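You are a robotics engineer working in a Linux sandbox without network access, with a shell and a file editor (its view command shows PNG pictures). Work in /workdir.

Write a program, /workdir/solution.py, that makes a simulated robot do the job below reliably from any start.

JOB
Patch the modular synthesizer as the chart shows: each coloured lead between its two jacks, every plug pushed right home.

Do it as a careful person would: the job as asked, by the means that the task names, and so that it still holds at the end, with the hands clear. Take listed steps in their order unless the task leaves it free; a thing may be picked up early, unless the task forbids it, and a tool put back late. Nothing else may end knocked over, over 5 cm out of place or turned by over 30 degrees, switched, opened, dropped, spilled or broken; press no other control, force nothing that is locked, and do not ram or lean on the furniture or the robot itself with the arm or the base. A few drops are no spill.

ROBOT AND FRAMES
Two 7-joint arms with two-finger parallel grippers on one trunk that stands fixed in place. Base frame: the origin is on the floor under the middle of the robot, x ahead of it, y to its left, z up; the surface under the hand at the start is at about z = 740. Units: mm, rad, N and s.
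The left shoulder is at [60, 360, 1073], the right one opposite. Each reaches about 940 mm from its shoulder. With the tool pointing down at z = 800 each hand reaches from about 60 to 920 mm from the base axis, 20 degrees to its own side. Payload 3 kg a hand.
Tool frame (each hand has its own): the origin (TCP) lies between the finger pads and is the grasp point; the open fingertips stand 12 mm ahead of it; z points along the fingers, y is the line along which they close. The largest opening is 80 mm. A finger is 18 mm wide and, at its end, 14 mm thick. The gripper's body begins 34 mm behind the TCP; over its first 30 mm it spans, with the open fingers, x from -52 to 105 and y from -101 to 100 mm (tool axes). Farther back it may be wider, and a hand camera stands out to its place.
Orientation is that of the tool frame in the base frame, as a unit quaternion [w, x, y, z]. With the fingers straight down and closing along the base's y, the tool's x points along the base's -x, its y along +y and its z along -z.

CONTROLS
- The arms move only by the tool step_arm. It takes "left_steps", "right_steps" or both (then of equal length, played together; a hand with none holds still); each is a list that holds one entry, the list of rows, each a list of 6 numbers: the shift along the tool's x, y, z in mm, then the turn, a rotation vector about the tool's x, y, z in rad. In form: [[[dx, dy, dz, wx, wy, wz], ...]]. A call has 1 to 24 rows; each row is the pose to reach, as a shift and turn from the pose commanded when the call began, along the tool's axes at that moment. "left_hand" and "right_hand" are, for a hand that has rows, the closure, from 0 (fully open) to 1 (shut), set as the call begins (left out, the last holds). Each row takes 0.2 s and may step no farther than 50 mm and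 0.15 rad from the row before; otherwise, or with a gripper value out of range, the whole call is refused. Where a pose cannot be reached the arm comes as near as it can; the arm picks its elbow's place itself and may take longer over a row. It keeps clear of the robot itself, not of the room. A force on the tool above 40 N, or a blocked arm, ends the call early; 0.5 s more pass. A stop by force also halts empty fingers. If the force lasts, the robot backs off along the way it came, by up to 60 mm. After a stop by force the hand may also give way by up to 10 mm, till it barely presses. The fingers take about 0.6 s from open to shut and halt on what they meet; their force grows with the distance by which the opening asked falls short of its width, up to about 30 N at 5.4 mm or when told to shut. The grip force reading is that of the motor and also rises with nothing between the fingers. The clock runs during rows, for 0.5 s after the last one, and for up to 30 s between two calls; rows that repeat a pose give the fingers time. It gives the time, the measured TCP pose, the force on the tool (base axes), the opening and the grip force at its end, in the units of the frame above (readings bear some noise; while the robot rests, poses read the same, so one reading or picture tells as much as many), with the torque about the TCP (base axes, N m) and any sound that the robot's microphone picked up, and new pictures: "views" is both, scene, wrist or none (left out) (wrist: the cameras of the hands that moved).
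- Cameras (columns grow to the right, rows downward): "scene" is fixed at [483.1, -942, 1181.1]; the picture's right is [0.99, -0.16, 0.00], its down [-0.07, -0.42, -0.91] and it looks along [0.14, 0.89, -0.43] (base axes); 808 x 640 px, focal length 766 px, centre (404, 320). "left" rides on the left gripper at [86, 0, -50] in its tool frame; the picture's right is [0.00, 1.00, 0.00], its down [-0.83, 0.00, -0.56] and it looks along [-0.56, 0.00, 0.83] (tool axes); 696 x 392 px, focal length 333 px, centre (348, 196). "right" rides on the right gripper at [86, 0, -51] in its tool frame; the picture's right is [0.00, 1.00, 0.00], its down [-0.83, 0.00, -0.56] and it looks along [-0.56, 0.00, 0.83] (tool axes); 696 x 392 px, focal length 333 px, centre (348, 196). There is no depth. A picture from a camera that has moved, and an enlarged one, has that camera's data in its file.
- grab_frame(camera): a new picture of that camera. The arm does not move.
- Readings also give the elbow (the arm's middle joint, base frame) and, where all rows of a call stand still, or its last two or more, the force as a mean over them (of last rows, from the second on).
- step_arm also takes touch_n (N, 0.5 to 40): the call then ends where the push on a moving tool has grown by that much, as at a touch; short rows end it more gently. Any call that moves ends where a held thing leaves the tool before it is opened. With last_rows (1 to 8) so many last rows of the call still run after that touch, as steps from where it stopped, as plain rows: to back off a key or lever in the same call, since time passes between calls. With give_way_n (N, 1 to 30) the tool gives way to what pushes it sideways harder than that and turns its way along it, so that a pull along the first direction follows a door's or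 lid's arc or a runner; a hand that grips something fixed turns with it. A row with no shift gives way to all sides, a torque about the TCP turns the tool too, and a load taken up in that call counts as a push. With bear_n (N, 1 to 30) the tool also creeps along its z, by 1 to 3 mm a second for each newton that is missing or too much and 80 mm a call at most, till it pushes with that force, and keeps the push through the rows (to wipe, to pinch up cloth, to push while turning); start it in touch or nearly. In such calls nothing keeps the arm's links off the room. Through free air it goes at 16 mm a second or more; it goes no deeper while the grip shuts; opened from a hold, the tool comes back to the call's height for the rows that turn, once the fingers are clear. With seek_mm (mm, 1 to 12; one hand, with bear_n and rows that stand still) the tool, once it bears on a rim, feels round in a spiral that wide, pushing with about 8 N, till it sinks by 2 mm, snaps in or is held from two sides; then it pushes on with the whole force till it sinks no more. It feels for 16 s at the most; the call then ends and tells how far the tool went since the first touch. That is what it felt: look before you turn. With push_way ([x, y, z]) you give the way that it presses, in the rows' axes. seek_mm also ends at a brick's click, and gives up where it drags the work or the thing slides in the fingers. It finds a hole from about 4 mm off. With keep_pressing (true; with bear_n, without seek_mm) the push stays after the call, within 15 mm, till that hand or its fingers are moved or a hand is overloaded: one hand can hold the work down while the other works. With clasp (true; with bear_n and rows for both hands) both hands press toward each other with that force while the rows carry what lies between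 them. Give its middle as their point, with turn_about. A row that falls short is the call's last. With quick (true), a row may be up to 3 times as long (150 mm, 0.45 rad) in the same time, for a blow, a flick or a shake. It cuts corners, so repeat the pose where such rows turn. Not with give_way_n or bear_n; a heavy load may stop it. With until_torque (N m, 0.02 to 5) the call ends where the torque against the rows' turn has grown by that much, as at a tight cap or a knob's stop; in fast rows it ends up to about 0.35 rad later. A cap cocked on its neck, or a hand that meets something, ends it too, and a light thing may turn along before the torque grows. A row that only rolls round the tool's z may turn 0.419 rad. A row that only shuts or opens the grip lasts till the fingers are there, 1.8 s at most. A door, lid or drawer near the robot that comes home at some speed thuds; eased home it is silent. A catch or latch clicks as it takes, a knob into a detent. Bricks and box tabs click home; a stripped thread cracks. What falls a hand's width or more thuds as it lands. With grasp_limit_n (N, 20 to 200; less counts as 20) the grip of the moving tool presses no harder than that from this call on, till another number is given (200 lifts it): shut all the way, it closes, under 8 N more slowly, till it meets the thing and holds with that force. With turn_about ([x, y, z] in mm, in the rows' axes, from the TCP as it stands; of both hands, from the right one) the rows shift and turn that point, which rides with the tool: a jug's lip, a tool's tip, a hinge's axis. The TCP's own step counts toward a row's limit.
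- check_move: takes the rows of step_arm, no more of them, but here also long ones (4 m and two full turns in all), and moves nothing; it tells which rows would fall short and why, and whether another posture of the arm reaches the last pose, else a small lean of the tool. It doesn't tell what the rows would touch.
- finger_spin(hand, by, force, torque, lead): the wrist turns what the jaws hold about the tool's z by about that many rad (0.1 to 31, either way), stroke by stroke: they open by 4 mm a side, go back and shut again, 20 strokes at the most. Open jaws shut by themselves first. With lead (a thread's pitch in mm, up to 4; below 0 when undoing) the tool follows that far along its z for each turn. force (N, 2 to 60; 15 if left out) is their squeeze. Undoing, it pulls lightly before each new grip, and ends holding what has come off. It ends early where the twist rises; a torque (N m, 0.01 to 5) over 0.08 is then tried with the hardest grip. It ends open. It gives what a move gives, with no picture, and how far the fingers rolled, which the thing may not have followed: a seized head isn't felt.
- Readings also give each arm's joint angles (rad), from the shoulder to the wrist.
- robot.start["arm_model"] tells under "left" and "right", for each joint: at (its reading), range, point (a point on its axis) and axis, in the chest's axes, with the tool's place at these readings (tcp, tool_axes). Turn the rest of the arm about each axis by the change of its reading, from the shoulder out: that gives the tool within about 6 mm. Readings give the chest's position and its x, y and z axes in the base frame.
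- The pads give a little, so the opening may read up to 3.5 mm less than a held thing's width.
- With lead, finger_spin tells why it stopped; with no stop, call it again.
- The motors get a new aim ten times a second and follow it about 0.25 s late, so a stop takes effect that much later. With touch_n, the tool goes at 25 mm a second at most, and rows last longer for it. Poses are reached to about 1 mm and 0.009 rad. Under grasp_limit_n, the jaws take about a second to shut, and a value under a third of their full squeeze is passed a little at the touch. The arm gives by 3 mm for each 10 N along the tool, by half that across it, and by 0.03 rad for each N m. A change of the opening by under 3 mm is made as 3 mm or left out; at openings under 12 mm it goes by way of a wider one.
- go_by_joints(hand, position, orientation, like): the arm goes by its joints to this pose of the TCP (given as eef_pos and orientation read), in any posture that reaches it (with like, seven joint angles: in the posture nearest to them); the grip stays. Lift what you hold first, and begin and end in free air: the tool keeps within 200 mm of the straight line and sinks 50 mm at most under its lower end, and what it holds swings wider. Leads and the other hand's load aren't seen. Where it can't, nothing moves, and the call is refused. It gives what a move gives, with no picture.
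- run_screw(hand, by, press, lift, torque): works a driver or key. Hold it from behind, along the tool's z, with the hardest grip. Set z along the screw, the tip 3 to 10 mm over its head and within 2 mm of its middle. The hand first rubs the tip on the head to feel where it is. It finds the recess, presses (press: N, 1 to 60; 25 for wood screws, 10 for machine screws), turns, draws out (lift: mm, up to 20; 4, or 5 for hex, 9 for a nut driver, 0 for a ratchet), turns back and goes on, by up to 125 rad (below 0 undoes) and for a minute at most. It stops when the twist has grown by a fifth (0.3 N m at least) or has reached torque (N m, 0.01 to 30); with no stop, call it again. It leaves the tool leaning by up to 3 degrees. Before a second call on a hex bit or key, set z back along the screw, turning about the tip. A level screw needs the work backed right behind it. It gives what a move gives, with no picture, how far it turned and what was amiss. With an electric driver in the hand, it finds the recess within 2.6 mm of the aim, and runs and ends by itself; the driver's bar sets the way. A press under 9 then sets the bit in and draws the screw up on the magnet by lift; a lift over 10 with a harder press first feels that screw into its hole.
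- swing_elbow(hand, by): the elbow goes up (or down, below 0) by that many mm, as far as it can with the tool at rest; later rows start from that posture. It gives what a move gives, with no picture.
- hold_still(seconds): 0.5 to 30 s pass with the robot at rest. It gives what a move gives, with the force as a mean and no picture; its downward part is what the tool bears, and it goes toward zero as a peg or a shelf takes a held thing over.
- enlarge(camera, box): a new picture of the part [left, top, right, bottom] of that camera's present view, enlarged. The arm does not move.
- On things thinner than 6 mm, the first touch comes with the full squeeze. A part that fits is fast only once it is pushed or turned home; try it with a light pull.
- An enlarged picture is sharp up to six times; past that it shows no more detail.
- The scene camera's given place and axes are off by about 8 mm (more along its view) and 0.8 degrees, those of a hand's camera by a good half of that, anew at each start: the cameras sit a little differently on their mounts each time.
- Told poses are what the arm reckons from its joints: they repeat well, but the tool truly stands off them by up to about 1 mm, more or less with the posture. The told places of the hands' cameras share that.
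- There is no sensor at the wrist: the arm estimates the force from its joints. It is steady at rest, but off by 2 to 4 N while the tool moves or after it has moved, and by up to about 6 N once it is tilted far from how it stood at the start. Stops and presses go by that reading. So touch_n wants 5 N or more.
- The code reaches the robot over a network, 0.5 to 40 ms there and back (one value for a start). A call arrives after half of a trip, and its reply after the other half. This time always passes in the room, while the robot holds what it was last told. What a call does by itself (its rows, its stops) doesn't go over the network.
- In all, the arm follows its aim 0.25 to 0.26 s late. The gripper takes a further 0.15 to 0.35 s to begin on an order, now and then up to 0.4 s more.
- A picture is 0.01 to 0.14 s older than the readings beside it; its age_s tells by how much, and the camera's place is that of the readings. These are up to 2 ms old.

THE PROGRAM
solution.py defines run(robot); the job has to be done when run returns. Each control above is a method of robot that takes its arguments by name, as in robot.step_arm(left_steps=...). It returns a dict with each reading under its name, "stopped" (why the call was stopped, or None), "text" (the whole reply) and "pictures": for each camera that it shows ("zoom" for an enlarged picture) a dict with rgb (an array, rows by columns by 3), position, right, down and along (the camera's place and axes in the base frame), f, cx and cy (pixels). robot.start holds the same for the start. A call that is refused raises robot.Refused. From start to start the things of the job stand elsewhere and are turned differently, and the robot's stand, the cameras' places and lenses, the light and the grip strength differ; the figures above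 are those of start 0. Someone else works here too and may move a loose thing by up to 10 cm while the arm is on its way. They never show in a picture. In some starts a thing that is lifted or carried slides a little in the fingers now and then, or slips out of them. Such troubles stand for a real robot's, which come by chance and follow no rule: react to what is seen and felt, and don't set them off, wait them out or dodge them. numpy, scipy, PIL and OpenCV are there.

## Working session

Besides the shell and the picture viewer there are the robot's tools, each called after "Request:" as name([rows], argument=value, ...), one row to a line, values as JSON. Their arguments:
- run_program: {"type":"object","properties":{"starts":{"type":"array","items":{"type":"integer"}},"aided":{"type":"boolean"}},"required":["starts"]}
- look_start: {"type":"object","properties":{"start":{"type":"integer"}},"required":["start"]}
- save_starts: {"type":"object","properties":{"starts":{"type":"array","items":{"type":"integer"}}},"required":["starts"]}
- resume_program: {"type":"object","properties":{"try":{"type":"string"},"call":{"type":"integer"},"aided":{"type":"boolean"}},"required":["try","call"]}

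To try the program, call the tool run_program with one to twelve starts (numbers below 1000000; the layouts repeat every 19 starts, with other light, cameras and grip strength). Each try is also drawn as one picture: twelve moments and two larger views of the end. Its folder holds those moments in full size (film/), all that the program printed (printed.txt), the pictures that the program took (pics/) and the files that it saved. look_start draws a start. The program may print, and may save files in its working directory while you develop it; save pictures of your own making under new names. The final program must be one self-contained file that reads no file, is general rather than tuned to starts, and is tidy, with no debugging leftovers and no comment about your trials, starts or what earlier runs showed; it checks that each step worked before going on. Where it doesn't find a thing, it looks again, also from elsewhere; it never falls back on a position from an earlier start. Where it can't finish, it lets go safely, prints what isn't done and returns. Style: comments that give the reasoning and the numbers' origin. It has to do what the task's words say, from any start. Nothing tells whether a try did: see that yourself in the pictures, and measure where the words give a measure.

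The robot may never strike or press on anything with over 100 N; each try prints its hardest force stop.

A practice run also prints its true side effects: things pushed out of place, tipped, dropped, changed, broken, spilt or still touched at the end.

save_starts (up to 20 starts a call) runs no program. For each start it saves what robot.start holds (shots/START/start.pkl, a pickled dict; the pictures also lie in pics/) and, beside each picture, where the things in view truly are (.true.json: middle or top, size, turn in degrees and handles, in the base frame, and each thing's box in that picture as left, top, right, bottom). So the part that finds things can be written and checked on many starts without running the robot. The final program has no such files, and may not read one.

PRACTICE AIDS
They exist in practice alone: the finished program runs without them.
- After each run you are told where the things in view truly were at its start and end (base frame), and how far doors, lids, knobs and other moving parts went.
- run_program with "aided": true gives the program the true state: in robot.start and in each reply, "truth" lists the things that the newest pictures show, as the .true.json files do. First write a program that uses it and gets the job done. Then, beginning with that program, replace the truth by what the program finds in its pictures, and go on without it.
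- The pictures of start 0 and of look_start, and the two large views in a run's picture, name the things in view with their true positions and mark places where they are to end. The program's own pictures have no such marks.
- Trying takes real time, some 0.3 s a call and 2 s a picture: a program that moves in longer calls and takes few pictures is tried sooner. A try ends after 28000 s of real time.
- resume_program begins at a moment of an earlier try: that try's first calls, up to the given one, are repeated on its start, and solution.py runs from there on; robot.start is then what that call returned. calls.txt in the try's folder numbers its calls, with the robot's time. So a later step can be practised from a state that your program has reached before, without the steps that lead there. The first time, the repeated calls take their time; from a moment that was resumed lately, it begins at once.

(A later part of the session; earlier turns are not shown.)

```bash
cd /workdir; ls; ls dev | head -80; wc -l src/*.py solution.py; cat dev/build.sh; cat dev/x6.py dev/x7.py
```

```text
__pycache__
dev
pics
runs
shots
solution.py
src
start0
_all.py
a.png
b.png
ba0.py
build.sh
cal008.pkl
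col.py
dbg.py
e1.py
e2.py
e3.py
e4.py
e40.py
e41.py
e42.py
e5.py
ed.py
ed1.py
ed2.py
ed3.py
ed4.py
ed5.py
ed6.py
ed7.py
ed8.py
ed9.py
f.sh
k1.py
k2.py
k3.py
k4.py
kin.py
land017.txt
land020.txt
land038.txt
lib0.py
m0.png
m1.png
m2.png
m3.png
m4.png
mont.py
rng.py
rp.py
s0.txt
s1.txt
src_017
src_020
src_023
src_024
src_038
src_042
src_044
src_046
sum.py
t1.py
t10.py
t11.py
t12.py
t13.py
t14.py
t15.py
t16.py
t17.py
t18.py
t19.py
t2.py
t20.py
t21.py
t22.py
t23.py
t24.py
t25.py
t26.py
t27.py
t28.py
t29.py
t3.py
t30.py
t31.py
    87 src/a_head.py
    95 src/b_view.py
   172 src/c_panel.py
    67 src/d_chart.py
   186 src/e_plug.py
   275 src/f_hands.py
   140 src/g_scene.py
  1078 src/h_job.py
  2079 solution.py
  4179 total
#!/bin/bash
# build.sh [extra files]: solution.py = src + extras; with no extras the log lines are stripped
cd /workdir
if [ $# -eq 0 ]; then cat src/[a-z]_*.py | grep -v '^ *\(log\|snap\)(' > solution.py
else cat src/[a-z]_*.py > solution.py; for f in "$@"; do cat dev/$f.py >> solution.py; done; fi
python3 -m py_compile solution.py && wc -l solution.py
def _run(robot):
    st = pickle.load(open(STATE, "rb"))
    start0 = pickle.load(open(START, "rb"))
    class Wrap:
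        def __init__(s): s.start = start0; s.Refused = robot.Refused
        def __getattr__(s, n): return getattr(robot, n)
    job = Job(Wrap())
    job.arms.call("hold_still", seconds=0.5)
    for h in HANDS: job.arms.lens[h] = job.arms.look(h)
    job.panel = Panel(*st["panel"]); job.plan = st["plan"]; job.chart = st["chart"]; job.seated = st["seated"]; job.tries = st["tries"]
    job.freed = st["freed"]; job.arms.wall = st["wall"]; job.arms.mount = st["mount"]; job.arms.gain = st["gain"]
    if job.seated: job.scene = True
    job.patch()
MAX_ROUNDS = 4
for _n in ("insert", "rake", "drag_out"): _after(_n)
_run0 = _run
def _run(robot):
    """finds the saved state that belongs to the moment from which this try resumes"""
    global STATE, START
    import glob, re
    for f in glob.glob("/workdir/runs/046_start*/log.txt"):
        d = f[:-8]
        if "PANEL" not in open(f).read(): continue
        t = None
        for l in open(f):
            m = re.match(r"    c\d+ t=([\d.]+) \w+ ([LR]) p=\[([^]]*)\]", l)
            if m: t, h, p = float(m[1]), {"L": "left", "R": "right"}[m[2]], np.array(m[3].split(), float)
            m = re.match(r"== round \d+ after call (\d+)", l)
            if m and abs(t - robot.start["time_s"]) < 6 and np.abs(p - robot.start[h + "_eef_pos"]).max() < 0.35:
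                STATE, START = f"{d}/state{int(m[1]):04d}.pkl", f"/workdir/shots/{int(d.split('start')[1]) % 19}/start.pkl"
    print(STATE)
    _run0(robot)
```

```bash
cd /workdir; sed -n 1,420p src/h_job.py
```

```text
# ---------------------------------------------------------------------------- the job

# The giver's fingers, 18 mm wide, cover this much of a plug's body; the inserter's tips stop
# 4.5 mm short of them, which is more than the two arms' errors together.
GIVER_COVER, FINGER_GAP = 8.5, 4.5
OFFER_TILT = 40.0  # of the offered plug from the vertical: both wrists stay well inside their range
TAKE_LEAN = 10.0  # of the inserter from the plug's axis: keeps its camera off the giver's body
PROUD = 2.0  # a plug that is home reads within this of the panel
HANG = 345.0  # over the table, a lead held by one plug hangs free
TAUT = CORD_LENGTH + 4  # a cord gives 3 mm to the newton; this draws it straight with about 2 N
GIVER_SKEWS = (0, 15, -15, 30, -30)  # with more, the plug would end up too far along the pads
HOLD_SKEWS = (0, 20, -20, 40, -40, 55, -55, 68, -68)  # the last takes nearly the full opening
ROUNDS, TRIES_PER_LEAD, PRESSES_PER_PLUG = 80, 22, 4


def stray(inserter, curl):
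    """By how many degrees a lead's second plug comes to lie off the line along which it is trailed.

    The cord keeps about half of the bend in which it lay, and handing it over twists it a little.
    """
    return 12 * SIDE[inserter] - 20 * curl


class Job:
    def __init__(self, robot):
        self.arms = Arms(robot)
        self.panel = self.plan = self.chart = self.scene = None
        self.seated = set()  # the jacks that have their plug
        self.colour = self.holder = self.grasp = None  # the lead in work, who has it, from where
        self.freed = set()  # the leads that have been lifted, and so are not under the case
        self.caught = set()  # the leads that did not come out from under it at a level pull
        self.kinked = set()  # the leads that are to be straightened before they are plugged in
        self.tries = dict.fromkeys(HUES, 0)  # rounds spent on each lead; two do it
        self.curl = dict.fromkeys(HUES, 0)  # to which side each lead was bent when it was taken up
        self.tight = set()  # the jacks whose plugs would not come out again
        self.missed = []  # the grasps that led to nothing since the last that did
        self.idle = 0  # the rounds since a plug last went in or was pulled out
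        self.relaid = 0  # how many of them laid a lead anew
        self.pressed = []  # the jacks whose plugs were pressed again, once for each time
        self.proud = []  # the jacks whose plugs stood proud at the last look
        self.chance = np.random.default_rng(0)
        self.doubt = False  # whether a plug that counts as in may not be
        self.checked = False  # whether the last look at the plugs left nothing to be done

    # ------------------------------------------------------------------------ looking

    def look_from(self, place, yaw, lean, panel=None):
        """Both hands look from one pose, mirrored, if they reach it; yaw turns them outward."""
        origin, axes = (panel.origin, panel.axes) if panel else (np.zeros(3), np.eye(3))
        goals = {hand: (origin + axes @ np.multiply(place, [1, SIDE[hand], 1]),
                        axes @ upright(-SIDE[hand] * yaw, lean)) for hand in HANDS}
        goals = {hand: goals[hand] for hand in HANDS
                 if self.arms.spare_reach(hand, *goals[hand]) > 0}
        if goals:
            self.arms.move(goals, 230, opening=0)  # shut fingers hide least
        return [self.arms.look(hand) for hand in goals]

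    def find_panel(self):
        """Find the jacks' pattern, then fit it and the cameras' mounts from nearer by."""
        arms, z = self.arms, TABLE_Z + CASE_HEIGHT
        rings = np.empty((0, 3))
        for place, lean in (((680, 200, 1030), 34), ((660, 150, 980), 10), ((540, 150, 980), 25),
                            ((720, 250, 980), 10)):
            for view in self.look_from(place, 0, lean):
                arms.gain[view.hand] = arms.gain[view.hand] * white_balance(view.rgb)
                rings = np.vstack([rings, find_rings(view, z, (400, 950), (-450, 450))])
            panel = match_panel(rings, z)
            if panel:
                break
        else:
            raise Trouble("the synthesizer was not found")
        # Different turns and leans are what tell a camera's mounting error from the panel's place.
        views = [view for pose in (((-40, 160, 110), 0, -10), ((10, 160, 130), 0, 30),
                                   ((10, 160, 120), 85, 10), ((10, 160, 140), 170, 30),
                                   ((30, 170, 110), 170, -5))
                 for view in self.look_from(*pose, panel)]
        for _ in range(2):  # with the mounts roughly known, rings farther off are recognised too
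            panel, mounts, misfit = calibrate(views, panel)
        if misfit > 0.5:  # pixels
            raise Trouble("the pictures of the panel do not agree")
        self.panel, self.plan, arms.mount = panel, panel_plan(views, panel), mounts

    def find_chart(self):
        """Read the chart: a reading with every colour stands, any other must come out twice."""
        readings = []
        # The chart leans on a stand behind the case; leaning back, the cameras look ahead at it.
        for place, lean in (((-130, 160, 390), -22), ((-130, 200, 330), -30),
                            ((-60, 150, 350), -15)):
            for view in self.look_from(place, 5, lean, self.panel):
                tiles = [self.arms.enlarge(view.hand, (column, 225), 278)
                         for column in (170, 348, 526)]
                chart = read_chart(tiles)
                if chart and (len(chart) == len(HUES) or chart in readings):
                    self.chart = chart
                    return
                readings.append(chart)
        raise Trouble("the chart could not be read")

    def survey(self, colours):
        """Look over the table, from more and more places until each lead has shown a plug."""
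        arms, views = self.arms, []
        x = np.clip(self.panel.origin[0] - 50, 560, 680)
        for number, pose in enumerate((((x, 260, 1050), 0, 34), ((620, 260, 1050), 0, 0),
                                       ((440, 160, 1050), 0, 34), ((640, 330, 1000), 80, 25))):
            views += self.look_from(*pose)
            if number == 0:
                self.panel = track_panel(views, self.panel, self.plan)
                if self.scene is None:
                    arms.wall = find_wall(views[0], self.panel.table)
                if any(self.shed(view) for view in views):
                    raise Trouble("a lead hung on a hand")
            begun = [colour for colour in self.chart if self.anchor(colour) is not None]
            self.scene = Scene(views, self.panel, begun)
            shown = [len(self.scene.plugs(colour)) for colour in colours]
            wanted = [len(self.open_jacks(colour)) if number == 0 else 1 for colour in colours]
            if np.all(np.array(shown) >= wanted):
                break

    # ------------------------------------------------------------------------ planning

    def open_jacks(self, colour):
        return [jack for jack in self.chart[colour] if jack not in self.seated]

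    def anchor(self, colour):
        """The jack that holds one plug of this lead, or None."""
        return next((jack for jack in self.chart[colour] if jack in self.seated), None)

    def pinned(self, colour):
        return colour not in self.freed and self.scene.meets_case(colour)

    def whim(self, colour):
        """A random cost for a lead that resists, so that one vain choice is not made for ever."""
        return self.chance.random() * np.clip(self.tries[colour] - 2, 0, 3)

    def clear(self, place, axes, gap=7):
        """Whether a hand on the table keeps off the wall, the case and the plugs that are in."""
        panel = self.panel
        if place[1] > self.arms.wall - 125:  # the forearm bulges that far
            return False
        if place[2] > panel.z and panel.distance(place) < 0:
            return panel.local(place)[0] < KNOBS_X - 30
        points = place + UNDERSIDE @ axes.T
        low = points[points[:, 2] < panel.z + BODY + SLEEVE + 10]
        to_plugs = np.linalg.norm((low[:, None] - panel.jacks[list(self.seated)])[..., :2], axis=2)
        return (np.all(panel.distance(points[points[:, 2] < panel.z + 7]) > gap)
                and np.all(to_plugs > gap + BODY_RADIUS))

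    def has_room(self, hand, place, axes):
        """Whether a hand gets to a pose in front of the case, clear of trunk and other hand."""
        return (place[0] > 280 and SIDE[hand] * place[1] > -150 and self.clear(place, axes)
                and self.arms.spare_reach(hand, place, axes) > 0)

    def winds(self, grasp):
        """Whether the wrist would have to straighten a plugged-in lead by turning it further round.

        Its cord would then wind about the fingers.
        """
        bend = wrap(heading(grasp.facing * grasp.way) - 180 - self.panel.yaw) + grasp.skew
        twist = self.arms.attitude(grasp.hand, grasp.place, grasp.axes)[1] - self.panel.yaw
        return not -90 < SIDE[grasp.hand] * (bend - twist) < 270

    def grasp_cost(self, colour, grasp):
        """The lower the better; infinite if the hand can't get there.

        Costs are scaled so that 2.5 is worth the extra round that laying a lead anew takes.
        """
        hand, place, axes = grasp.hand, grasp.place, grasp.axes
        if (min(self.arms.spare_reach(hand, place + rise * UP, axes) for rise in (0, 80)) < 5
                or not self.clear(place, axes)
                or (self.anchor(colour) is not None and self.winds(grasp))):
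            return np.inf
        crowded = np.clip(6 - self.scene.room(colour, grasp.footprint()), 0, 4)
        crowded += 6 * self.scene.in_own_way(colour, grasp)
        missed = sum(np.linalg.norm(grasp.point - other.point) < 30 and grasp.back == other.back
                     for other in self.missed)
        cramped = max(place[1] - self.arms.wall + 180, -SIDE[hand] * place[1] - 60, 0)
        return abs(grasp.skew) / 20 + crowded + 3 * missed + cramped / 100

    def insertion_axes(self, hand, jack, cord_heading, way, spare=0):
        """How the hand best stands over a jack with the plug upright, or None if it can't.

        The cord leaves the fingers on the side away from the camera and should point to where the
        rest of the lead is. way is the plug's axis in the tool.
        """
        sine = np.cross(way, UP)
        lean = from_rotvec(unit(sine) * np.arcsin(np.linalg.norm(sine)))
        place = self.panel.jacks[jack] + 25 * UP
        best = (np.inf, None)
        for yaw in range(-180, 180, 10):
            axes = upright(yaw) @ lean
            off = abs(self.arms.attitude(hand, place, axes)[1] - cord_heading)
            if self.arms.spare_reach(hand, place, axes) > spare and off < best[0]:
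                best = (off, axes)
        return best[1]

    def cord_heading(self, hand, jack, anchor):
        """Where a plug's cord should point: to the robot, or just in front of the other plug."""
        if anchor is None:
            return -SIDE[hand] * 180
        toward = heading(self.panel.jacks[anchor] - self.panel.jacks[jack])
        return toward + 30 * np.sign(toward)

    def best_way(self, colour, plugs, jacks, anchor):
        """The cheapest (cost, grasp, jack) that brings one of the plugs into one of the jacks."""
        best = (np.inf, None, None)
        for inserter, jack in itertools.product(HANDS, jacks):
            # The plug sits aslant in the hand, which adds reach; count on 7 of the 10 degrees.
            ways = [turn("y", -lean)[:, 2] for lean in (0, 7)]
            tight, too_far = (self.insertion_axes(inserter, jack, 0, way, 5) is None
                              for way in ways)
            if too_far:
                continue
            # Working from the inserter's own side across, the cord trails behind its hand. And
            # from the front row, a first plug leaves more cord to reach the open table.
            other, = set(self.chart[colour]) - {jack}
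            outward = SIDE[inserter] * (JACK_XY[jack, 1] - JACK_XY[other, 1]) > 0
            awkward = (1.5 * tight + 0.5 * (outward != (anchor is None)) + 0.5 * self.whim(colour)
                       + 0.3 * (anchor is None and JACK_XY[jack, 0] > 0))
            for plug, skew in itertools.product(plugs, GIVER_SKEWS):
                floor = self.panel.floor(plug.front)
                grasp = PlugGrasp(OTHER[inserter], plug, GIVER_COVER - 9, 1, skew, floor)
                cost = self.grasp_cost(colour, grasp) + awkward + 1 - plug.match
                if anchor is None:
                    cost += abs(stray(inserter, self.scene.curl(colour, plug))) / 40
                best = min(best, (cost, grasp, jack), key=lambda way: way[0])
        return best

    def best_hold(self, colour):
        """The cheapest (cost, grasp) that gets hold of the lead at all, by plug or by cord."""
        grasps = [PlugGrasp(hand, plug, BODY / 2, facing, skew, self.panel.floor(plug.front))
                  for plug in self.scene.plugs(colour) for hand in HANDS for facing in (1, -1)
                  for skew in HOLD_SKEWS]
        best = min(((self.grasp_cost(colour, grasp), grasp) for grasp in grasps),
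                   key=lambda hold: hold[0], default=(np.inf, None))
        plugs, anchored = self.scene.plugs(colour), self.anchor(colour) is not None
        if best[0] < 2 or (anchored and not plugs):
            return best
        on_table, on_panel = self.scene.on_table[colour], self.scene.on_panel[colour]
        for points in [on_table] if anchored else [on_table, on_panel]:
            for point in points[::len(points) // 60 + 1]:
                stretch, floor = cord_near(points, point), self.panel.floor(point)
                end = min(plugs, key=lambda plug: np.linalg.norm(plug.middle - point), default=None)
                to_end = np.linalg.norm(end.middle - point) if end else 70
                if not stretch or to_end < 30 or (anchored and to_end > 107):
                    continue
                # Held by its middle, a lead would come down with its plugs side by side.
                awkward = 2 + abs(to_end - 70) / 50 + 2 * (floor > self.panel.table)
                for hand, sign, skew in itertools.product(HANDS, (1, -1), HOLD_SKEWS):
                    grasp = CordGrasp(hand, stretch[0], sign * stretch[1], skew, floor, end)
                    if abs(skew) / 20 + awkward < best[0]:
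                        best = min(best, (self.grasp_cost(colour, grasp) + awkward, grasp),
                                   key=lambda hold: hold[0])
        return best

    def best_sleeve(self, colour):
        """The cheapest (cost, grasp) round a sleeve. The inner leg leaves the case at its front."""
        grasps = [PlugGrasp(hand, plug, BODY + SLEEVE + 0.5, 1, skew, self.panel.table)
                  for plug in self.scene.plugs(colour) for hand in HANDS for skew in GIVER_SKEWS]
        costs = [self.grasp_cost(colour, grasp) + self.whim(colour)
                 + (abs(self.panel.local(grasp.point)[1]) - CASE_Y) / 10 for grasp in grasps]
        return min(zip(costs, grasps), key=lambda hold: hold[0], default=(np.inf, None))

    def landing(self, colour, anchor, hold=None):
        """The best place for a lead's loose plug while its other plug is in the jack anchor.

        There a giver can get it and, if given, the grasp hold can lay it down.
        """
        other, = set(self.chart[colour]) - {anchor}
        best = (np.inf, None)
        for angle in np.arange(-40, 41, 10) + 180 + self.panel.yaw:
            # The cord goes 50 mm up from the plug and 130 down, which leaves this much to lie flat.
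            front = self.panel.jacks[anchor] + (215 if hold else 195) * level(angle)
            way = level(angle if hold else angle - 23 * self.curl[colour])
            plug = Plug(at_height(front, self.panel.table + BODY_RADIUS), way)
            line = plug.front - np.arange(-40, 61, 10)[:, None] * way
            cost = (min(self.best_way(colour, [plug], [other], anchor)[0], 9) + self.whim(colour)
                    + abs(angle - 180 - self.panel.yaw) / 25 - self.scene.room(colour, line) / 10
                    + max(TABLE_FRONT - front[0], 0) / 10)
            if hold:
                cost += min(self.grasp_cost(colour, hold.moved_to(plug, 0)), 20)
            best = min(best, (cost, plug), key=lambda landing: landing[0])
        return best[1]

    def choose(self, colours):
        """The lead to do next, with (grasp, jack); jack is None if it must be laid anew first.

        Loops hang forward over the front row, so that row is filled first. A lead that lies on the
        panel or under the case goes before all, and one with another lead across its plugs waits.
        """
        plans = []
        for colour in colours:
            anchor = self.anchor(colour)
            cost, grasp, jack = self.best_way(colour, self.scene.plugs(colour),
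                                              self.open_jacks(colour), anchor)
            if grasp and anchor is not None:
                # Nearer than this, the cord lies coiled and would fold up in the hand-over.
                cost += 3 * (np.linalg.norm((grasp.point - self.panel.jacks[anchor])[:2]) < 150)
            if cost > 2.5:
                hold_cost, hold = self.best_hold(colour)
                hold_cost += 2 * self.relaid
                if hold_cost + 2.5 < cost:
                    cost, grasp, jack = hold_cost + 0.5, hold, None
            if colour in self.caught and self.pinned(colour):
                sleeve_cost, sleeve = self.best_sleeve(colour)
                if sleeve_cost < 15:
                    cost, grasp, jack = 0, sleeve, None
            # The longer a second plug resists, the sooner it is raked out or its lead begun anew.
            if (anchor is not None and cost > max(8 - 1.2 * self.idle, 2.5)
                    and (anchor not in self.tight or self.along_case(colour) is not None)):
                grasp = None
            cost += 1.5 * sum(JACK_XY[jack, 0] > 0 for jack in self.chart[colour])
            cost += 0.7 * max(self.tries[colour] - 2, 0)
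            cost -= 6 * self.scene.lies_on_panel(colour) + 3 * self.pinned(colour)
            plans.append((cost, colour, grasp, jack))
        return min(plans, key=lambda plan: plan[0])[1:]

    # ------------------------------------------------------------------------ picking up

    def park(self, hand):
        """Get an empty hand out of the other's way."""
        place = np.array([430, min(self.arms.wall - 170, 440) if hand == "left" else -470, 1150])
        if np.linalg.norm(self.arms.pose(hand)[0] - place) > 20:
            self.arms.unwind(hand, place, upright(0, 10))

    def rise(self, hand, z):
        """Straight up out of whatever is round the fingers, then on to the height z.

        A tall loop can hook over the box on the hand's back, and would then lift the case.
        """
        arms = self.arms
        arms.go(hand, arms.pose(hand)[0] + 45 * UP, speed=90)
        for _ in range(4):
            goal = arms.within_reach(hand, at_height(arms.pose(hand)[0], z))
            if not arms.go(hand, goal, speed=25, touch_n=7):
                return
            log("NOTE hooked")
            place, axes = arms.pose(hand)
            place = at_height(place, max(place[2] - 35, self.panel.z + 60))
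            arms.go(hand, place, speed=80)
            arms.go(hand, arms.within_reach(hand, place + 45 * at_height(axes[:, 0], 0)), speed=60)
        raise Trouble(f"the {hand} hand is caught in a lead")

    def aim(self, colour, grasp):
        """Look from both sides of the grasp and correct it: the lead may have been moved since."""
        arms, hand, views = self.arms, grasp.hand, []
        for side in (-35, 35):
            place = grasp.place + 70 * UP + side * grasp.axes[:, 1]
            arms.go(hand, arms.within_reach(hand, place, grasp.axes), grasp.axes,
                    opening=grasp.opening)
            views.append(arms.look(hand))
        # Seen from nearer by, the lead may call for a little more or less skew.
        skews = [grasp.skew] + [skew for skew in (GIVER_SKEWS if grasp.giving else HOLD_SKEWS)
                                if 0 < abs(skew - grasp.skew) <= 20]
        if grasp.plug:
            plug = locate_plug(views, colour, grasp.plug, grasp.floor)
            options = [grasp.moved_to(plug, skew) for skew in skews if plug]
            log("    aimed", plug and (plug.front, plug.way * 57, round(plug.match, 2), grasp.hovers))
        else:
            points = [view.on_plane(np.argwhere(view.mask(colour))[:, ::-1], grasp.point[2])
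                      for view in views]
            stretch = cord_near(np.vstack(points), grasp.point)
            options = [CordGrasp(hand, stretch[0], grasp.way, skew, grasp.floor, grasp.end)
                       for skew in skews if stretch]
        if not options:
            raise Trouble(f"the {colour} lead is not where it was")
        for option in options:
            pose = option.place, option.axes
            if self.clear(*pose, 3) and arms.spare_reach(hand, *pose) > -15:
                return option
        raise Trouble(f"the {colour} lead is too close to the case")

    def straddle(self, colour, grasp):
        """Bring the open fingers down, one on each side of the lead.

        If one of them lands on something, as on the lead's other plug, they come down in front of
        the pin instead and slide back along the plug, which pushes its neighbour away.
        """
        arms, hand = self.arms, grasp.hand
        past_pin = grasp.back + PIN + 9 + 8 if grasp.plug else None  # half a finger, and 8 to spare
        for run_up in (0, past_pin, past_pin + 25) if grasp.plug else (0,):
            grasp = self.aim(colour, grasp)
            place = grasp.place + (run_up and run_up * unit(at_height(grasp.plug.way, 0)))
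            if not self.clear(place, grasp.axes, 3):
                break
            arms.go(hand, place + 45 * UP, grasp.axes, speed=110, opening=grasp.opening)
            arms.go(hand, place + 15 * UP, speed=80)
            arms.touch_down(hand, place + 1.5 * grasp.hovers * UP)
            z = arms.pose(hand)[0][2]
            if z < place[2] + 2.4:  # on a cord it would be 4 mm
                if run_up:
                    arms.go(hand, at_height(place, z + 1.2), speed=25)
                    arms.go(hand, at_height(grasp.place, z + 1.2), speed=30)
                return grasp
        raise Trouble(f"the fingers find no room beside the {colour} lead")

    def take(self, colour, grasp):
        """Shut the fingers on a lead that lies below the hand. Returns the grasp made."""
        grasp = self.straddle(colour, grasp)
        width = self.arms.grip(grasp.hand, 0)
        if not (8.5 if grasp.plug and not grasp.by_sleeve else 0.7) < width < 12.5:
            self.arms.grip(grasp.hand, grasp.opening)
            raise Trouble(f"the fingers closed to {width:.1f} mm, which is not the {colour} lead")
        return grasp

    def pick(self, colour, grasp):
        """Take hold of a lead, and lift it unless its other plug is in. Returns the grasp made."""
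        arms, hand = self.arms, grasp.hand
        self.park(OTHER[hand])
        arms.go(hand, grasp.place + 190 * UP, grasp.axes)  # over the loops that stand on the panel
        self.missed.append(grasp)
        grasp = self.take(colour, grasp)
        self.holder, self.grasp = hand, grasp
        if self.pinned(colour) and grasp.floor < self.panel.z - 10:
            self.draw_out(colour, grasp)
        self.freed.add(colour)
        if self.anchor(colour) is None:
            self.lift(hand)
        return grasp
```

```bash
cd /workdir; sed -n 420,780p src/h_job.py
```

```text
        return grasp

    def holding_spot(self, hand, beside):
        """Where a hand can press the case down, 200 mm clear of the other, which is at beside.

        That is behind the jacks or between their rows, on a seam of the 68 mm modules.
        """
        panel = self.panel
        for x, y in itertools.product((65, 18), (0, 68, 136)):
            spot = panel.place([x, SIDE[hand] * y, FINGERTIP])
            if (SIDE[hand] * (spot[1] - beside[1]) > 200
                    and self.arms.spare_reach(hand, spot, upright(panel.yaw)) > 10
                    and all(np.linalg.norm(spot - panel.jacks[jack]) > 34 for jack in self.seated)):
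                return spot
        return None

    def hold_case(self, hand, spot, force):
        """Press the case down with this force; with none, stand just over it lest it rise far."""
        arms, axes = self.arms, upright(self.panel.yaw)
        if np.linalg.norm(arms.pose(hand)[0] - spot) > 30:
            arms.go(hand, arms.within_reach(hand, spot + 150 * UP, axes), axes, opening=14)
        if not force:
            arms.go(hand, spot + 7 * UP, speed=25, touch_n=6)  # the front edge can then rise 20
            return
        for _ in range(3):
            arms.go(hand, spot + 12 * UP, speed=90)
            unloaded = arms.force(hand)
            arms.touch_down(hand, spot)
            arms.press(hand, force, 6, unloaded)
            if arms.force(hand)[2] > unloaded[2] + 0.6 * force:
                return
        raise Trouble("the case could not be held down")

    def way_out(self, grasp):
        """Where to pull a lead to from under the case: low, and along its plug lest it slip."""
        hand, start = grasp.hand, grasp.place + 14 * UP  # over the other leads' plugs
        away = heading(grasp.way) if grasp.plug and grasp.way[0] < 0 else 180
        best = (-np.inf, start)
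        for swerve in (0, 15, -15, 30, -30, 50, -50):
            # Pulled by one end, a loop 130 mm deep needs twice that.
            for length in range(20, 261, 20):
                place = start + length * level(away + swerve)
                if not (self.clear(place, grasp.axes) and place[0] > 260
                        and min(SIDE[hand] * start[1] - 20, 40) < SIDE[hand] * place[1] < 520
                        and self.arms.spare_reach(hand, place, grasp.axes) > -30):
                    break
                best = max(best, (length - abs(swerve), place), key=lambda pull: pull[0])
        return best[1]

    def pull_level(self, grasp, spot):
        """Draw a lead out along the table, the case held down. Returns whether it came."""
        arms, hand = self.arms, grasp.hand
        unloaded, out, jolted = arms.force(hand), self.way_out(grasp), True
        # With over 11 N, the plug would slip or the case be dragged along.
        goals = [(grasp.place + 14 * UP, {}), (out, {"touch_n": 11}), (self.above(hand, out), {})]
        for _ in range(7):
            # The case rolls on the cord; 14 N is nearly three times what that drags it with.
            if spot is not None and jolted:
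                self.hold_case(OTHER[hand], spot, 14)
            # It also rocks on the cord, and a jolt to the other hand ends both pull and hold.
            jolted = arms.go(hand, goals[0][0], speed=100, pressing=True, **goals[0][1])
            if jolted and hand in arms.state["stopped"]:
                break
            goals = goals if jolted else goals[1:]
            if not goals:
                return arms.force(hand)[2] > unloaded[2] - 7
        return False

    def pull_up(self, grasp, spot):
        """Draw a lead up the case's front by its sleeve. Returns whether it came.

        That raises a foot that stands on the cord. The hand turns round and leans till the plug
        points nearly up: its shoulder then bears on the pads, and it can't slide.
        """
        arms, hand, panel = self.arms, grasp.hand, self.panel
        y = np.clip(panel.local(grasp.point)[1], 10 - CASE_Y, CASE_Y - 10)
        over, unloaded = panel.place([CASE_X[0] - 14, y, 20]), arms.force(hand)
        self.hold_case(OTHER[hand], spot, 0)
        arms.go(hand, grasp.place + 0.3 * (over - grasp.place), speed=60)
        # Leaning outward on the way takes the wrist round its straight position, not through it.
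        halfway = turn("y", -25) @ upright(panel.yaw - 90 * SIDE[hand], 25)
        arms.go(hand, grasp.place + 0.65 * (over - grasp.place), halfway, speed=60)
        arms.go(hand, over, upright(panel.yaw + 180, 55), speed=60)
        for _ in range(4):
            if not arms.go(hand, at_height(over, panel.table + HANG + 60), speed=20, pressing=True):
                return arms.force(hand)[2] > unloaded[2] - 11
            self.hold_case(OTHER[hand], spot, 0)  # a jolt has made it give way
        return False

    def draw_out(self, colour, grasp):
        """Draw a lead out from under the case and up, while the other hand looks after the case."""
        helper = OTHER[grasp.hand]
        spot = self.holding_spot(helper, grasp.place)
        if spot is None and grasp.by_sleeve:
            raise Trouble("there is no place to hold the case down at")
        self.caught.add(colour)  # till it is out
        self.kinked.add(colour)  # its bend rolls up tight under the case's weight
        if not (self.pull_up if grasp.by_sleeve else self.pull_level)(grasp, spot):
            raise Trouble(f"the {colour} lead is caught under the case")
        self.withdraw(helper)

    def above(self, hand, place):
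        """Where a lead that is taken up at this place hangs free."""
        y = SIDE[hand] * np.clip(SIDE[hand] * place[1], -80, 450)
        return self.arms.within_reach(hand, (max(place[0], 420), y, self.panel.table + HANG))

    def lift(self, hand):
        """Lift a lead till it hangs free, and bring it in front of the case."""
        place = self.above(hand, self.arms.pose(hand)[0])
        front = np.clip(self.panel.jacks[:, 0].min() - 100, TABLE_FRONT, place[0])
        for goal in (place, (front, *place[1:])):
            if np.linalg.norm(self.arms.pose(hand)[0] - goal) > 10:
                self.arms.go(hand, goal, speed=150)

    def put_down(self, hand, place, axes):
        """Take what the hand holds to this place on the table, and let go of it there."""
        arms, table = self.arms, self.panel.table
        arms.go(hand, at_height(place, min(arms.pose(hand)[0][2], table + 65)), axes, speed=130)
        arms.go(hand, at_height(place, table + 16), speed=25, touch_n=6)
        arms.grip(hand, 30)
        self.holder = None
        if arms.pose(hand)[0][2] > table + 25:
            # The plug stands between the fingers. Going straight up, they could hook its cord.
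            place = place - [50, 0, 0]
            arms.go(hand, at_height(place, table + 45), speed=80, opening=60)
        self.rise(hand, self.panel.z + HANG)  # the fingers stay open till no cord reaches them
        arms.grip(hand, 0)
        self.shed(arms.look(hand))

    def shed(self, view):
        """Returns whether a view shows a cord on its hand's shut fingers, and gets rid of that.

        A curled cord can hook over the slope above a pad. Tipped each way, the open hand drops it.
        """
        arms, hand = self.arms, view.hand
        pads = view.tool[0] + grid((-10, 11), (-9, 10), 9)[..., ::-1] @ view.tool[1].T
        share, colour = max((view.sample(view.mask(colour), pads).mean(), colour)
                            for colour in self.chart)
        if share < 0.08:  # a cord right across them covers a quarter
            return False
        log("NOTE shed", colour, share)
        anchor = self.anchor(colour)
        place = self.panel.place([-170, 0 if anchor is None else JACK_XY[anchor, 1] / 2, 70])
        self.kinked.add(colour)
        self.park(OTHER[hand])
        arms.go(hand, place + 200 * UP, upright(0), speed=100)
        arms.go(hand, place, speed=100)
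        for tip in (45, -45, 0):
            arms.go(hand, place, turn("x", tip) @ upright(0), opening=80)
            snap("tipped")
        self.rise(hand, self.panel.z + HANG)
        return True

    def free_line(self, hand, colour):
        """A line across the free table in front of the case; it ends on this hand's side."""
        xs = np.maximum(self.panel.jacks[:, 0].min() - [160, 130, 190, 220], TABLE_FRONT + 70)
        lines = [np.linspace([x, -80 * SIDE[hand], 0], [x, 220 * SIDE[hand], 0], 16) for x in xs]
        return max(lines, key=lambda line: self.scene.room(colour, line))

    def lay_out(self, hand, colour):
        """Lay a hanging lead out on the table, its far plug toward a giver."""
        line = self.free_line(hand, colour)
        if SIDE[hand] * self.panel.jacks[list(self.chart[colour]), 1].sum() < 0:
            line = line[::-1]  # this hand will be the giver
        self.arms.unwind(hand, at_height(line[0], self.panel.table + HANG), upright(0))
        self.put_down(hand, line[-1], upright(0))

    def straighten(self, colour, grasp):
        """Lay a hanging lead's far plug down, and have the other hand pull the cord taut by it.

        A cord keeps the kinks it is given. With them, its second plug would land against the case.
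        """
        arms, hand, helper, table = self.arms, grasp.hand, OTHER[grasp.hand], self.panel.table
        line, away = self.free_line(hand, colour), level(90 * SIDE[helper])
        arms.unwind(hand, at_height(line[0], table + HANG), upright(heading(away)))
        arms.go(hand, at_height(line[-1], table + 30), speed=130)
        snap("laid")
        try:
            arms.go(helper, at_height(line[0] + [40, 0, 0], table + 230), upright(0, 34), opening=0)
            holds = [PlugGrasp(helper, plug, BODY / 2, facing, skew, table)
                     for plug in find_plugs(arms.look(helper), colour, table)
                     for facing in (1, -1) for skew in HOLD_SKEWS
                     if (plug.front - line[-1]) @ away > 170]
            holds = [hold for hold in holds if self.has_room(helper, hold.place, hold.axes)]
            if not holds:
                raise Trouble(f"the far {colour} plug lies where it can't be taken")
            arms.go(helper, holds[0].place + 150 * UP, holds[0].axes)
            hold = self.take(colour, holds[0])
            span = TAUT + 15 + 2 * (BODY + SLEEVE) - grasp.back - hold.back  # 5 N more
            taut = arms.pose(hand)[0] + span * away
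            arms.go(helper, hold.place + 18 * UP, speed=60)
            twist = SIDE[helper] * (-90 if hold.facing > 0 else 65)  # the wrist ends there
            arms.go(helper, taut - 70 * away, upright(twist), speed=100)
            arms.go(helper, taut, speed=25, touch_n=7)
            snap("taut")
            arms.go(helper, at_height(taut - 25 * away, table + 18), speed=40)
            self.kinked.discard(colour)
            self.curl[colour] = 0
        except Trouble as trouble:
            log("TROUBLE in straighten", trouble)
            print(f"Going on with a kinked cord, as {trouble}.")
        self.withdraw(helper)
        self.lift(hand)

    def drag_out(self, colour, grasp):
        """Lay the loose plug of a lead whose other plug is in where a giver gets it."""
        anchor = self.anchor(colour)
        laid = grasp.moved_to(self.landing(colour, anchor, grasp), 0)
        self.arms.go(grasp.hand, grasp.place + 55 * UP, speed=100)
        self.stretch(grasp, self.panel.jacks[anchor])
        self.put_down(grasp.hand, laid.place, laid.axes)

    def stretch(self, grasp, anchor_place):
        """Pull a held lead's kinks out, against its plug that is in.

        The pull goes straight out and steeply up, lest the cord bend round other plugs: it would
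        then be taut too early, and drag the case.
        """
        arms, hand = self.arms, grasp.hand
        for swerve in (0, 15, -15, 30, -30) if grasp.plug else ():
            way = unit(level(self.panel.yaw + 180 + swerve) + 0.5 * UP)
            front = anchor_place + (BODY + SLEEVE) * (UP + way) + (TAUT - 8) * way
            taut = grasp.moved_to(Plug(front, way), 0)
            if self.has_room(hand, taut.place, taut.axes):
                if not arms.go(hand, taut.place - 90 * way, taut.axes, speed=25, touch_n=8):
                    arms.go(hand, taut.place, speed=25, touch_n=6)
                return

    def along_case(self, colour):
        """The sleeve of a loose plug that lies close in front of the case, in the panel's axes."""
        for plug in self.scene.plugs(colour):
            x, y, z = sleeve = self.panel.local(plug.front - (BODY + SLEEVE / 2) * plug.way)
            if z < 0 and -80 < x - CASE_X[0] < 0 and abs(y) < CASE_Y + 40:
                return sleeve
        return None

    def rake(self, colour, sleeve):
        """Sweep a plug away from the case with shut fingers, where open ones have no room."""
        arms, panel = self.arms, self.panel
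        # They come down behind the nearest stretch of the lead that is 40 mm off the case.
        points = np.vstack([panel.local(self.scene.on_table[colour]), [sleeve] * 10])
        too_near = np.maximum(points[:, 0] - CASE_X[0] + 40, 0)
        costs = np.linalg.norm(points - sleeve, axis=1) + 9 * too_near
        x, y, _ = np.median(points[np.argsort(costs)[:10]], axis=0)
        start = panel.place([min(x + 20, CASE_X[0] - 24), y, FINGERTIP + 2 - CASE_HEIGHT])
        end = panel.place([CASE_X[0] - 115, sleeve[1], 0])
        # Leaning back, the gripper's body stays off the case and its camera off the table.
        hand, axes = "left" if start[1] > 0 else "right", upright(panel.yaw, -15)
        self.park(OTHER[hand])
        arms.go(hand, start + [-20, 0, 170], axes, opening=0)
        arms.go(hand, start + 70 * UP, speed=90)
        arms.touch_down(hand, start)
        arms.go(hand, arms.pose(hand)[0] - 20 * panel.axes[:, 0], speed=25, touch_n=9)
        arms.go(hand, at_height(end, arms.pose(hand)[0][2] + 0.5), speed=25, touch_n=9)
        arms.go(hand, arms.pose(hand)[0] + [10, 0, 10], speed=40)
        self.rise(hand, panel.z + 195)

    # ------------------------------------------------------------------------ handing over

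    def hand_over(self, giver, colour):
        """The other hand takes the plug from behind. Returns its pose in that hand."""
        arms, inserter, anchor = self.arms, OTHER[giver], self.anchor(colour)
        if anchor is None:
            point = np.array([min(self.panel.origin[0] - 130, 540), 0.0, self.panel.table + HANG])
        else:
            # In front of the plug that is in, and near enough for the cord to stay slack.
            point = self.panel.place([-115, JACK_XY[anchor, 1] + 40 * SIDE[giver], 140])
            point[1] = SIDE[giver] * min(SIDE[giver] * point[1], 100)
            point += max(465 - point[0], 0) * np.array([1, 0, 0.5])  # nearer, the arms can't fold
            arms.go(giver, arms.pose(giver)[0] + [15, 0, 130], speed=150)
        outward = SIDE[giver] * unit(np.cross(UP, point))  # square to the way from the trunk
        sine, cosine = np.sin(np.radians(OFFER_TILT)), np.cos(np.radians(OFFER_TILT))
        way, normal = outward * sine - UP * cosine, outward * cosine + UP * sine
        offer = np.stack([way, np.cross(way, normal), -normal], 1)
        take = np.stack([normal, np.cross(way, normal), way], 1) @ turn("y", TAKE_LEAN)
        meant = np.array([GIVER_COVER - 9, 0, FINGERTIP - BODY_RADIUS])  # its front, in the giver
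        arms.unwind(giver, point - offer @ meant, offer)
        offered = arms.pose(giver)
        expected = Plug(meant, [1, 0, 0]).carried_by(offered)

        # Two views with one orientation: what is left of the mount's error then nearly cancels.
        views = []
        for side in (-100, 100):
            place = expected.front + take @ [0, side * np.sign(take[0, 1]), -125]
            arms.go(inserter, place, take, opening=32)
            views.append(arms.look(inserter, expected.middle, 90))

        def doubts(plug):  # the jaws centre the plug; it can only slide or swing between them
            seen = plug.seen_from(offered)
            return [*(seen.front - meant) / [8, 2.5, 4], *seen.way[1:] / [0.05, 0.25]]

        guesses = [Plug(meant + [slid, 0, 0], [1, 0, swung]).carried_by(offered)
                   for slid in (0, 5, -5) for swung in (0, 0.25)]
        plug = max((fit_plug(views, colour, guess, doubts, 5.0) for guess in guesses),
                   key=lambda plug: plug.match)
        cover = plug.seen_from(offered).front[0] + 9
        log("    offered", round(plug.match, 2), plug.seen_from(offered).front, plug.seen_from(offered).way * 57)
        if plug.match < 0.5 or cover > 14.5 or plug.way @ way < np.cos(np.radians(20)):
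            raise Trouble(f"the {colour} plug does not sit right in the {giver} hand")

        # The pads then touch the body from 5 mm ahead of the TCP, 7 mm to either side.
        back = max(cover, GIVER_COVER) + FINGER_GAP + 7
        place = plug.front - back * plug.way - 5 * take[:, 2]
        arms.go(inserter, place - 45 * way + 15 * normal)  # from above: the cord droops below
        arms.go(inserter, place - 8 * way + 3 * normal, speed=60)
        arms.go(inserter, place, speed=20, touch_n=8)
        held = plug.seen_from(arms.pose(inserter))
        width = arms.grip(inserter, 0)
        if not 8.5 < width < 11.1 or held.front[2] > 31:  # if wider, the cord is in the grip too
            arms.grip(inserter, 32)
            arms.go(inserter, place - 100 * way)
            raise Trouble(f"the {inserter} hand did not get the {colour} plug")
        self.holder = inserter
        arms.grip(giver, 30)
        arms.go(giver, arms.pose(giver)[0] + 100 * normal + 50 * way, speed=120)
        self.park(giver)
        return Plug(held.front * [1, 0, 1], held.way * [1, 0, 1])

    # ------------------------------------------------------------------------ plugging in

    def trail(self, hand, colour, jack, held):
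        """Bring the first plug over its jack so that the second lies down where a giver gets it."""
        arms, target = self.arms, self.panel.jacks[jack]
        aim = wrap(heading(self.landing(colour, jack).front - target) - 180)
        aim = np.clip(aim - stray(hand, self.curl[colour]), -50, 50)
        twist = -SIDE[hand] * 180 + aim + 15 * (self.whim(colour) - self.whim(colour))
        way, axes = level(180 + aim), self.insertion_axes(hand, jack, twist, held.way)
        if axes is None:
            raise Trouble(f"the {hand} hand can't reach the {colour} jack")
        # Set down farther out than the cord reaches, the second plug is dragged the last bit.
        for ahead in range(290, 190, -10):
            start = at_height(target + ahead * way, self.panel.table + HANG)
            if (start[0] > TABLE_FRONT and start[1] < arms.wall - 170
                    and SIDE[hand] * start[1] > -170 and arms.spare_reach(hand, start, axes) > 0):
                break
        arms.go(hand, start, axes, speed=150)
        arms.go(hand, start - 60 * UP - 10 * way, speed=100)
        arms.go(hand, start - 170 * UP - 120 * way, speed=110)
        return axes

    def see_held(self, view, colour, held):
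        """The plug's pose in the hand. The jaws centre it; it can only slide or swing in them."""
        def doubts(plug):
            seen = plug.seen_from(view.tool)
            shift = seen.middle - held.middle
            slid = shift @ held.way
            return [slid / 4, *(shift - slid * held.way) / 0.7, *(seen.way - held.way) / 0.05]

        guesses = [Plug(held.front + slid * held.way, held.way) for slid in (0, 4, -4)]
        fits = [fit_plug([view], colour, guess.carried_by(view.tool), doubts) for guess in guesses]
        plug = max(fits, key=lambda plug: plug.match)
        if plug.match < 0.4 and self.arms.opening(view.hand) < 8:
            raise Trouble(f"the {colour} plug is no longer in the hand")
        return plug.seen_from(view.tool) if plug.match > 0.4 else Plug(held.front, held.way, 0.0)

    def see_jack(self, view, jack):
        """The jack's place by its own ring, else by the rings round it, else by the panel's fit."""
        jacks = self.panel.jacks
        offsets = {index: view.on_plane(pixel, self.panel.z) - jacks[index]
                   for index, pixel in zip(*sight_jacks(view, self.panel))
                   if index not in self.seated}
```

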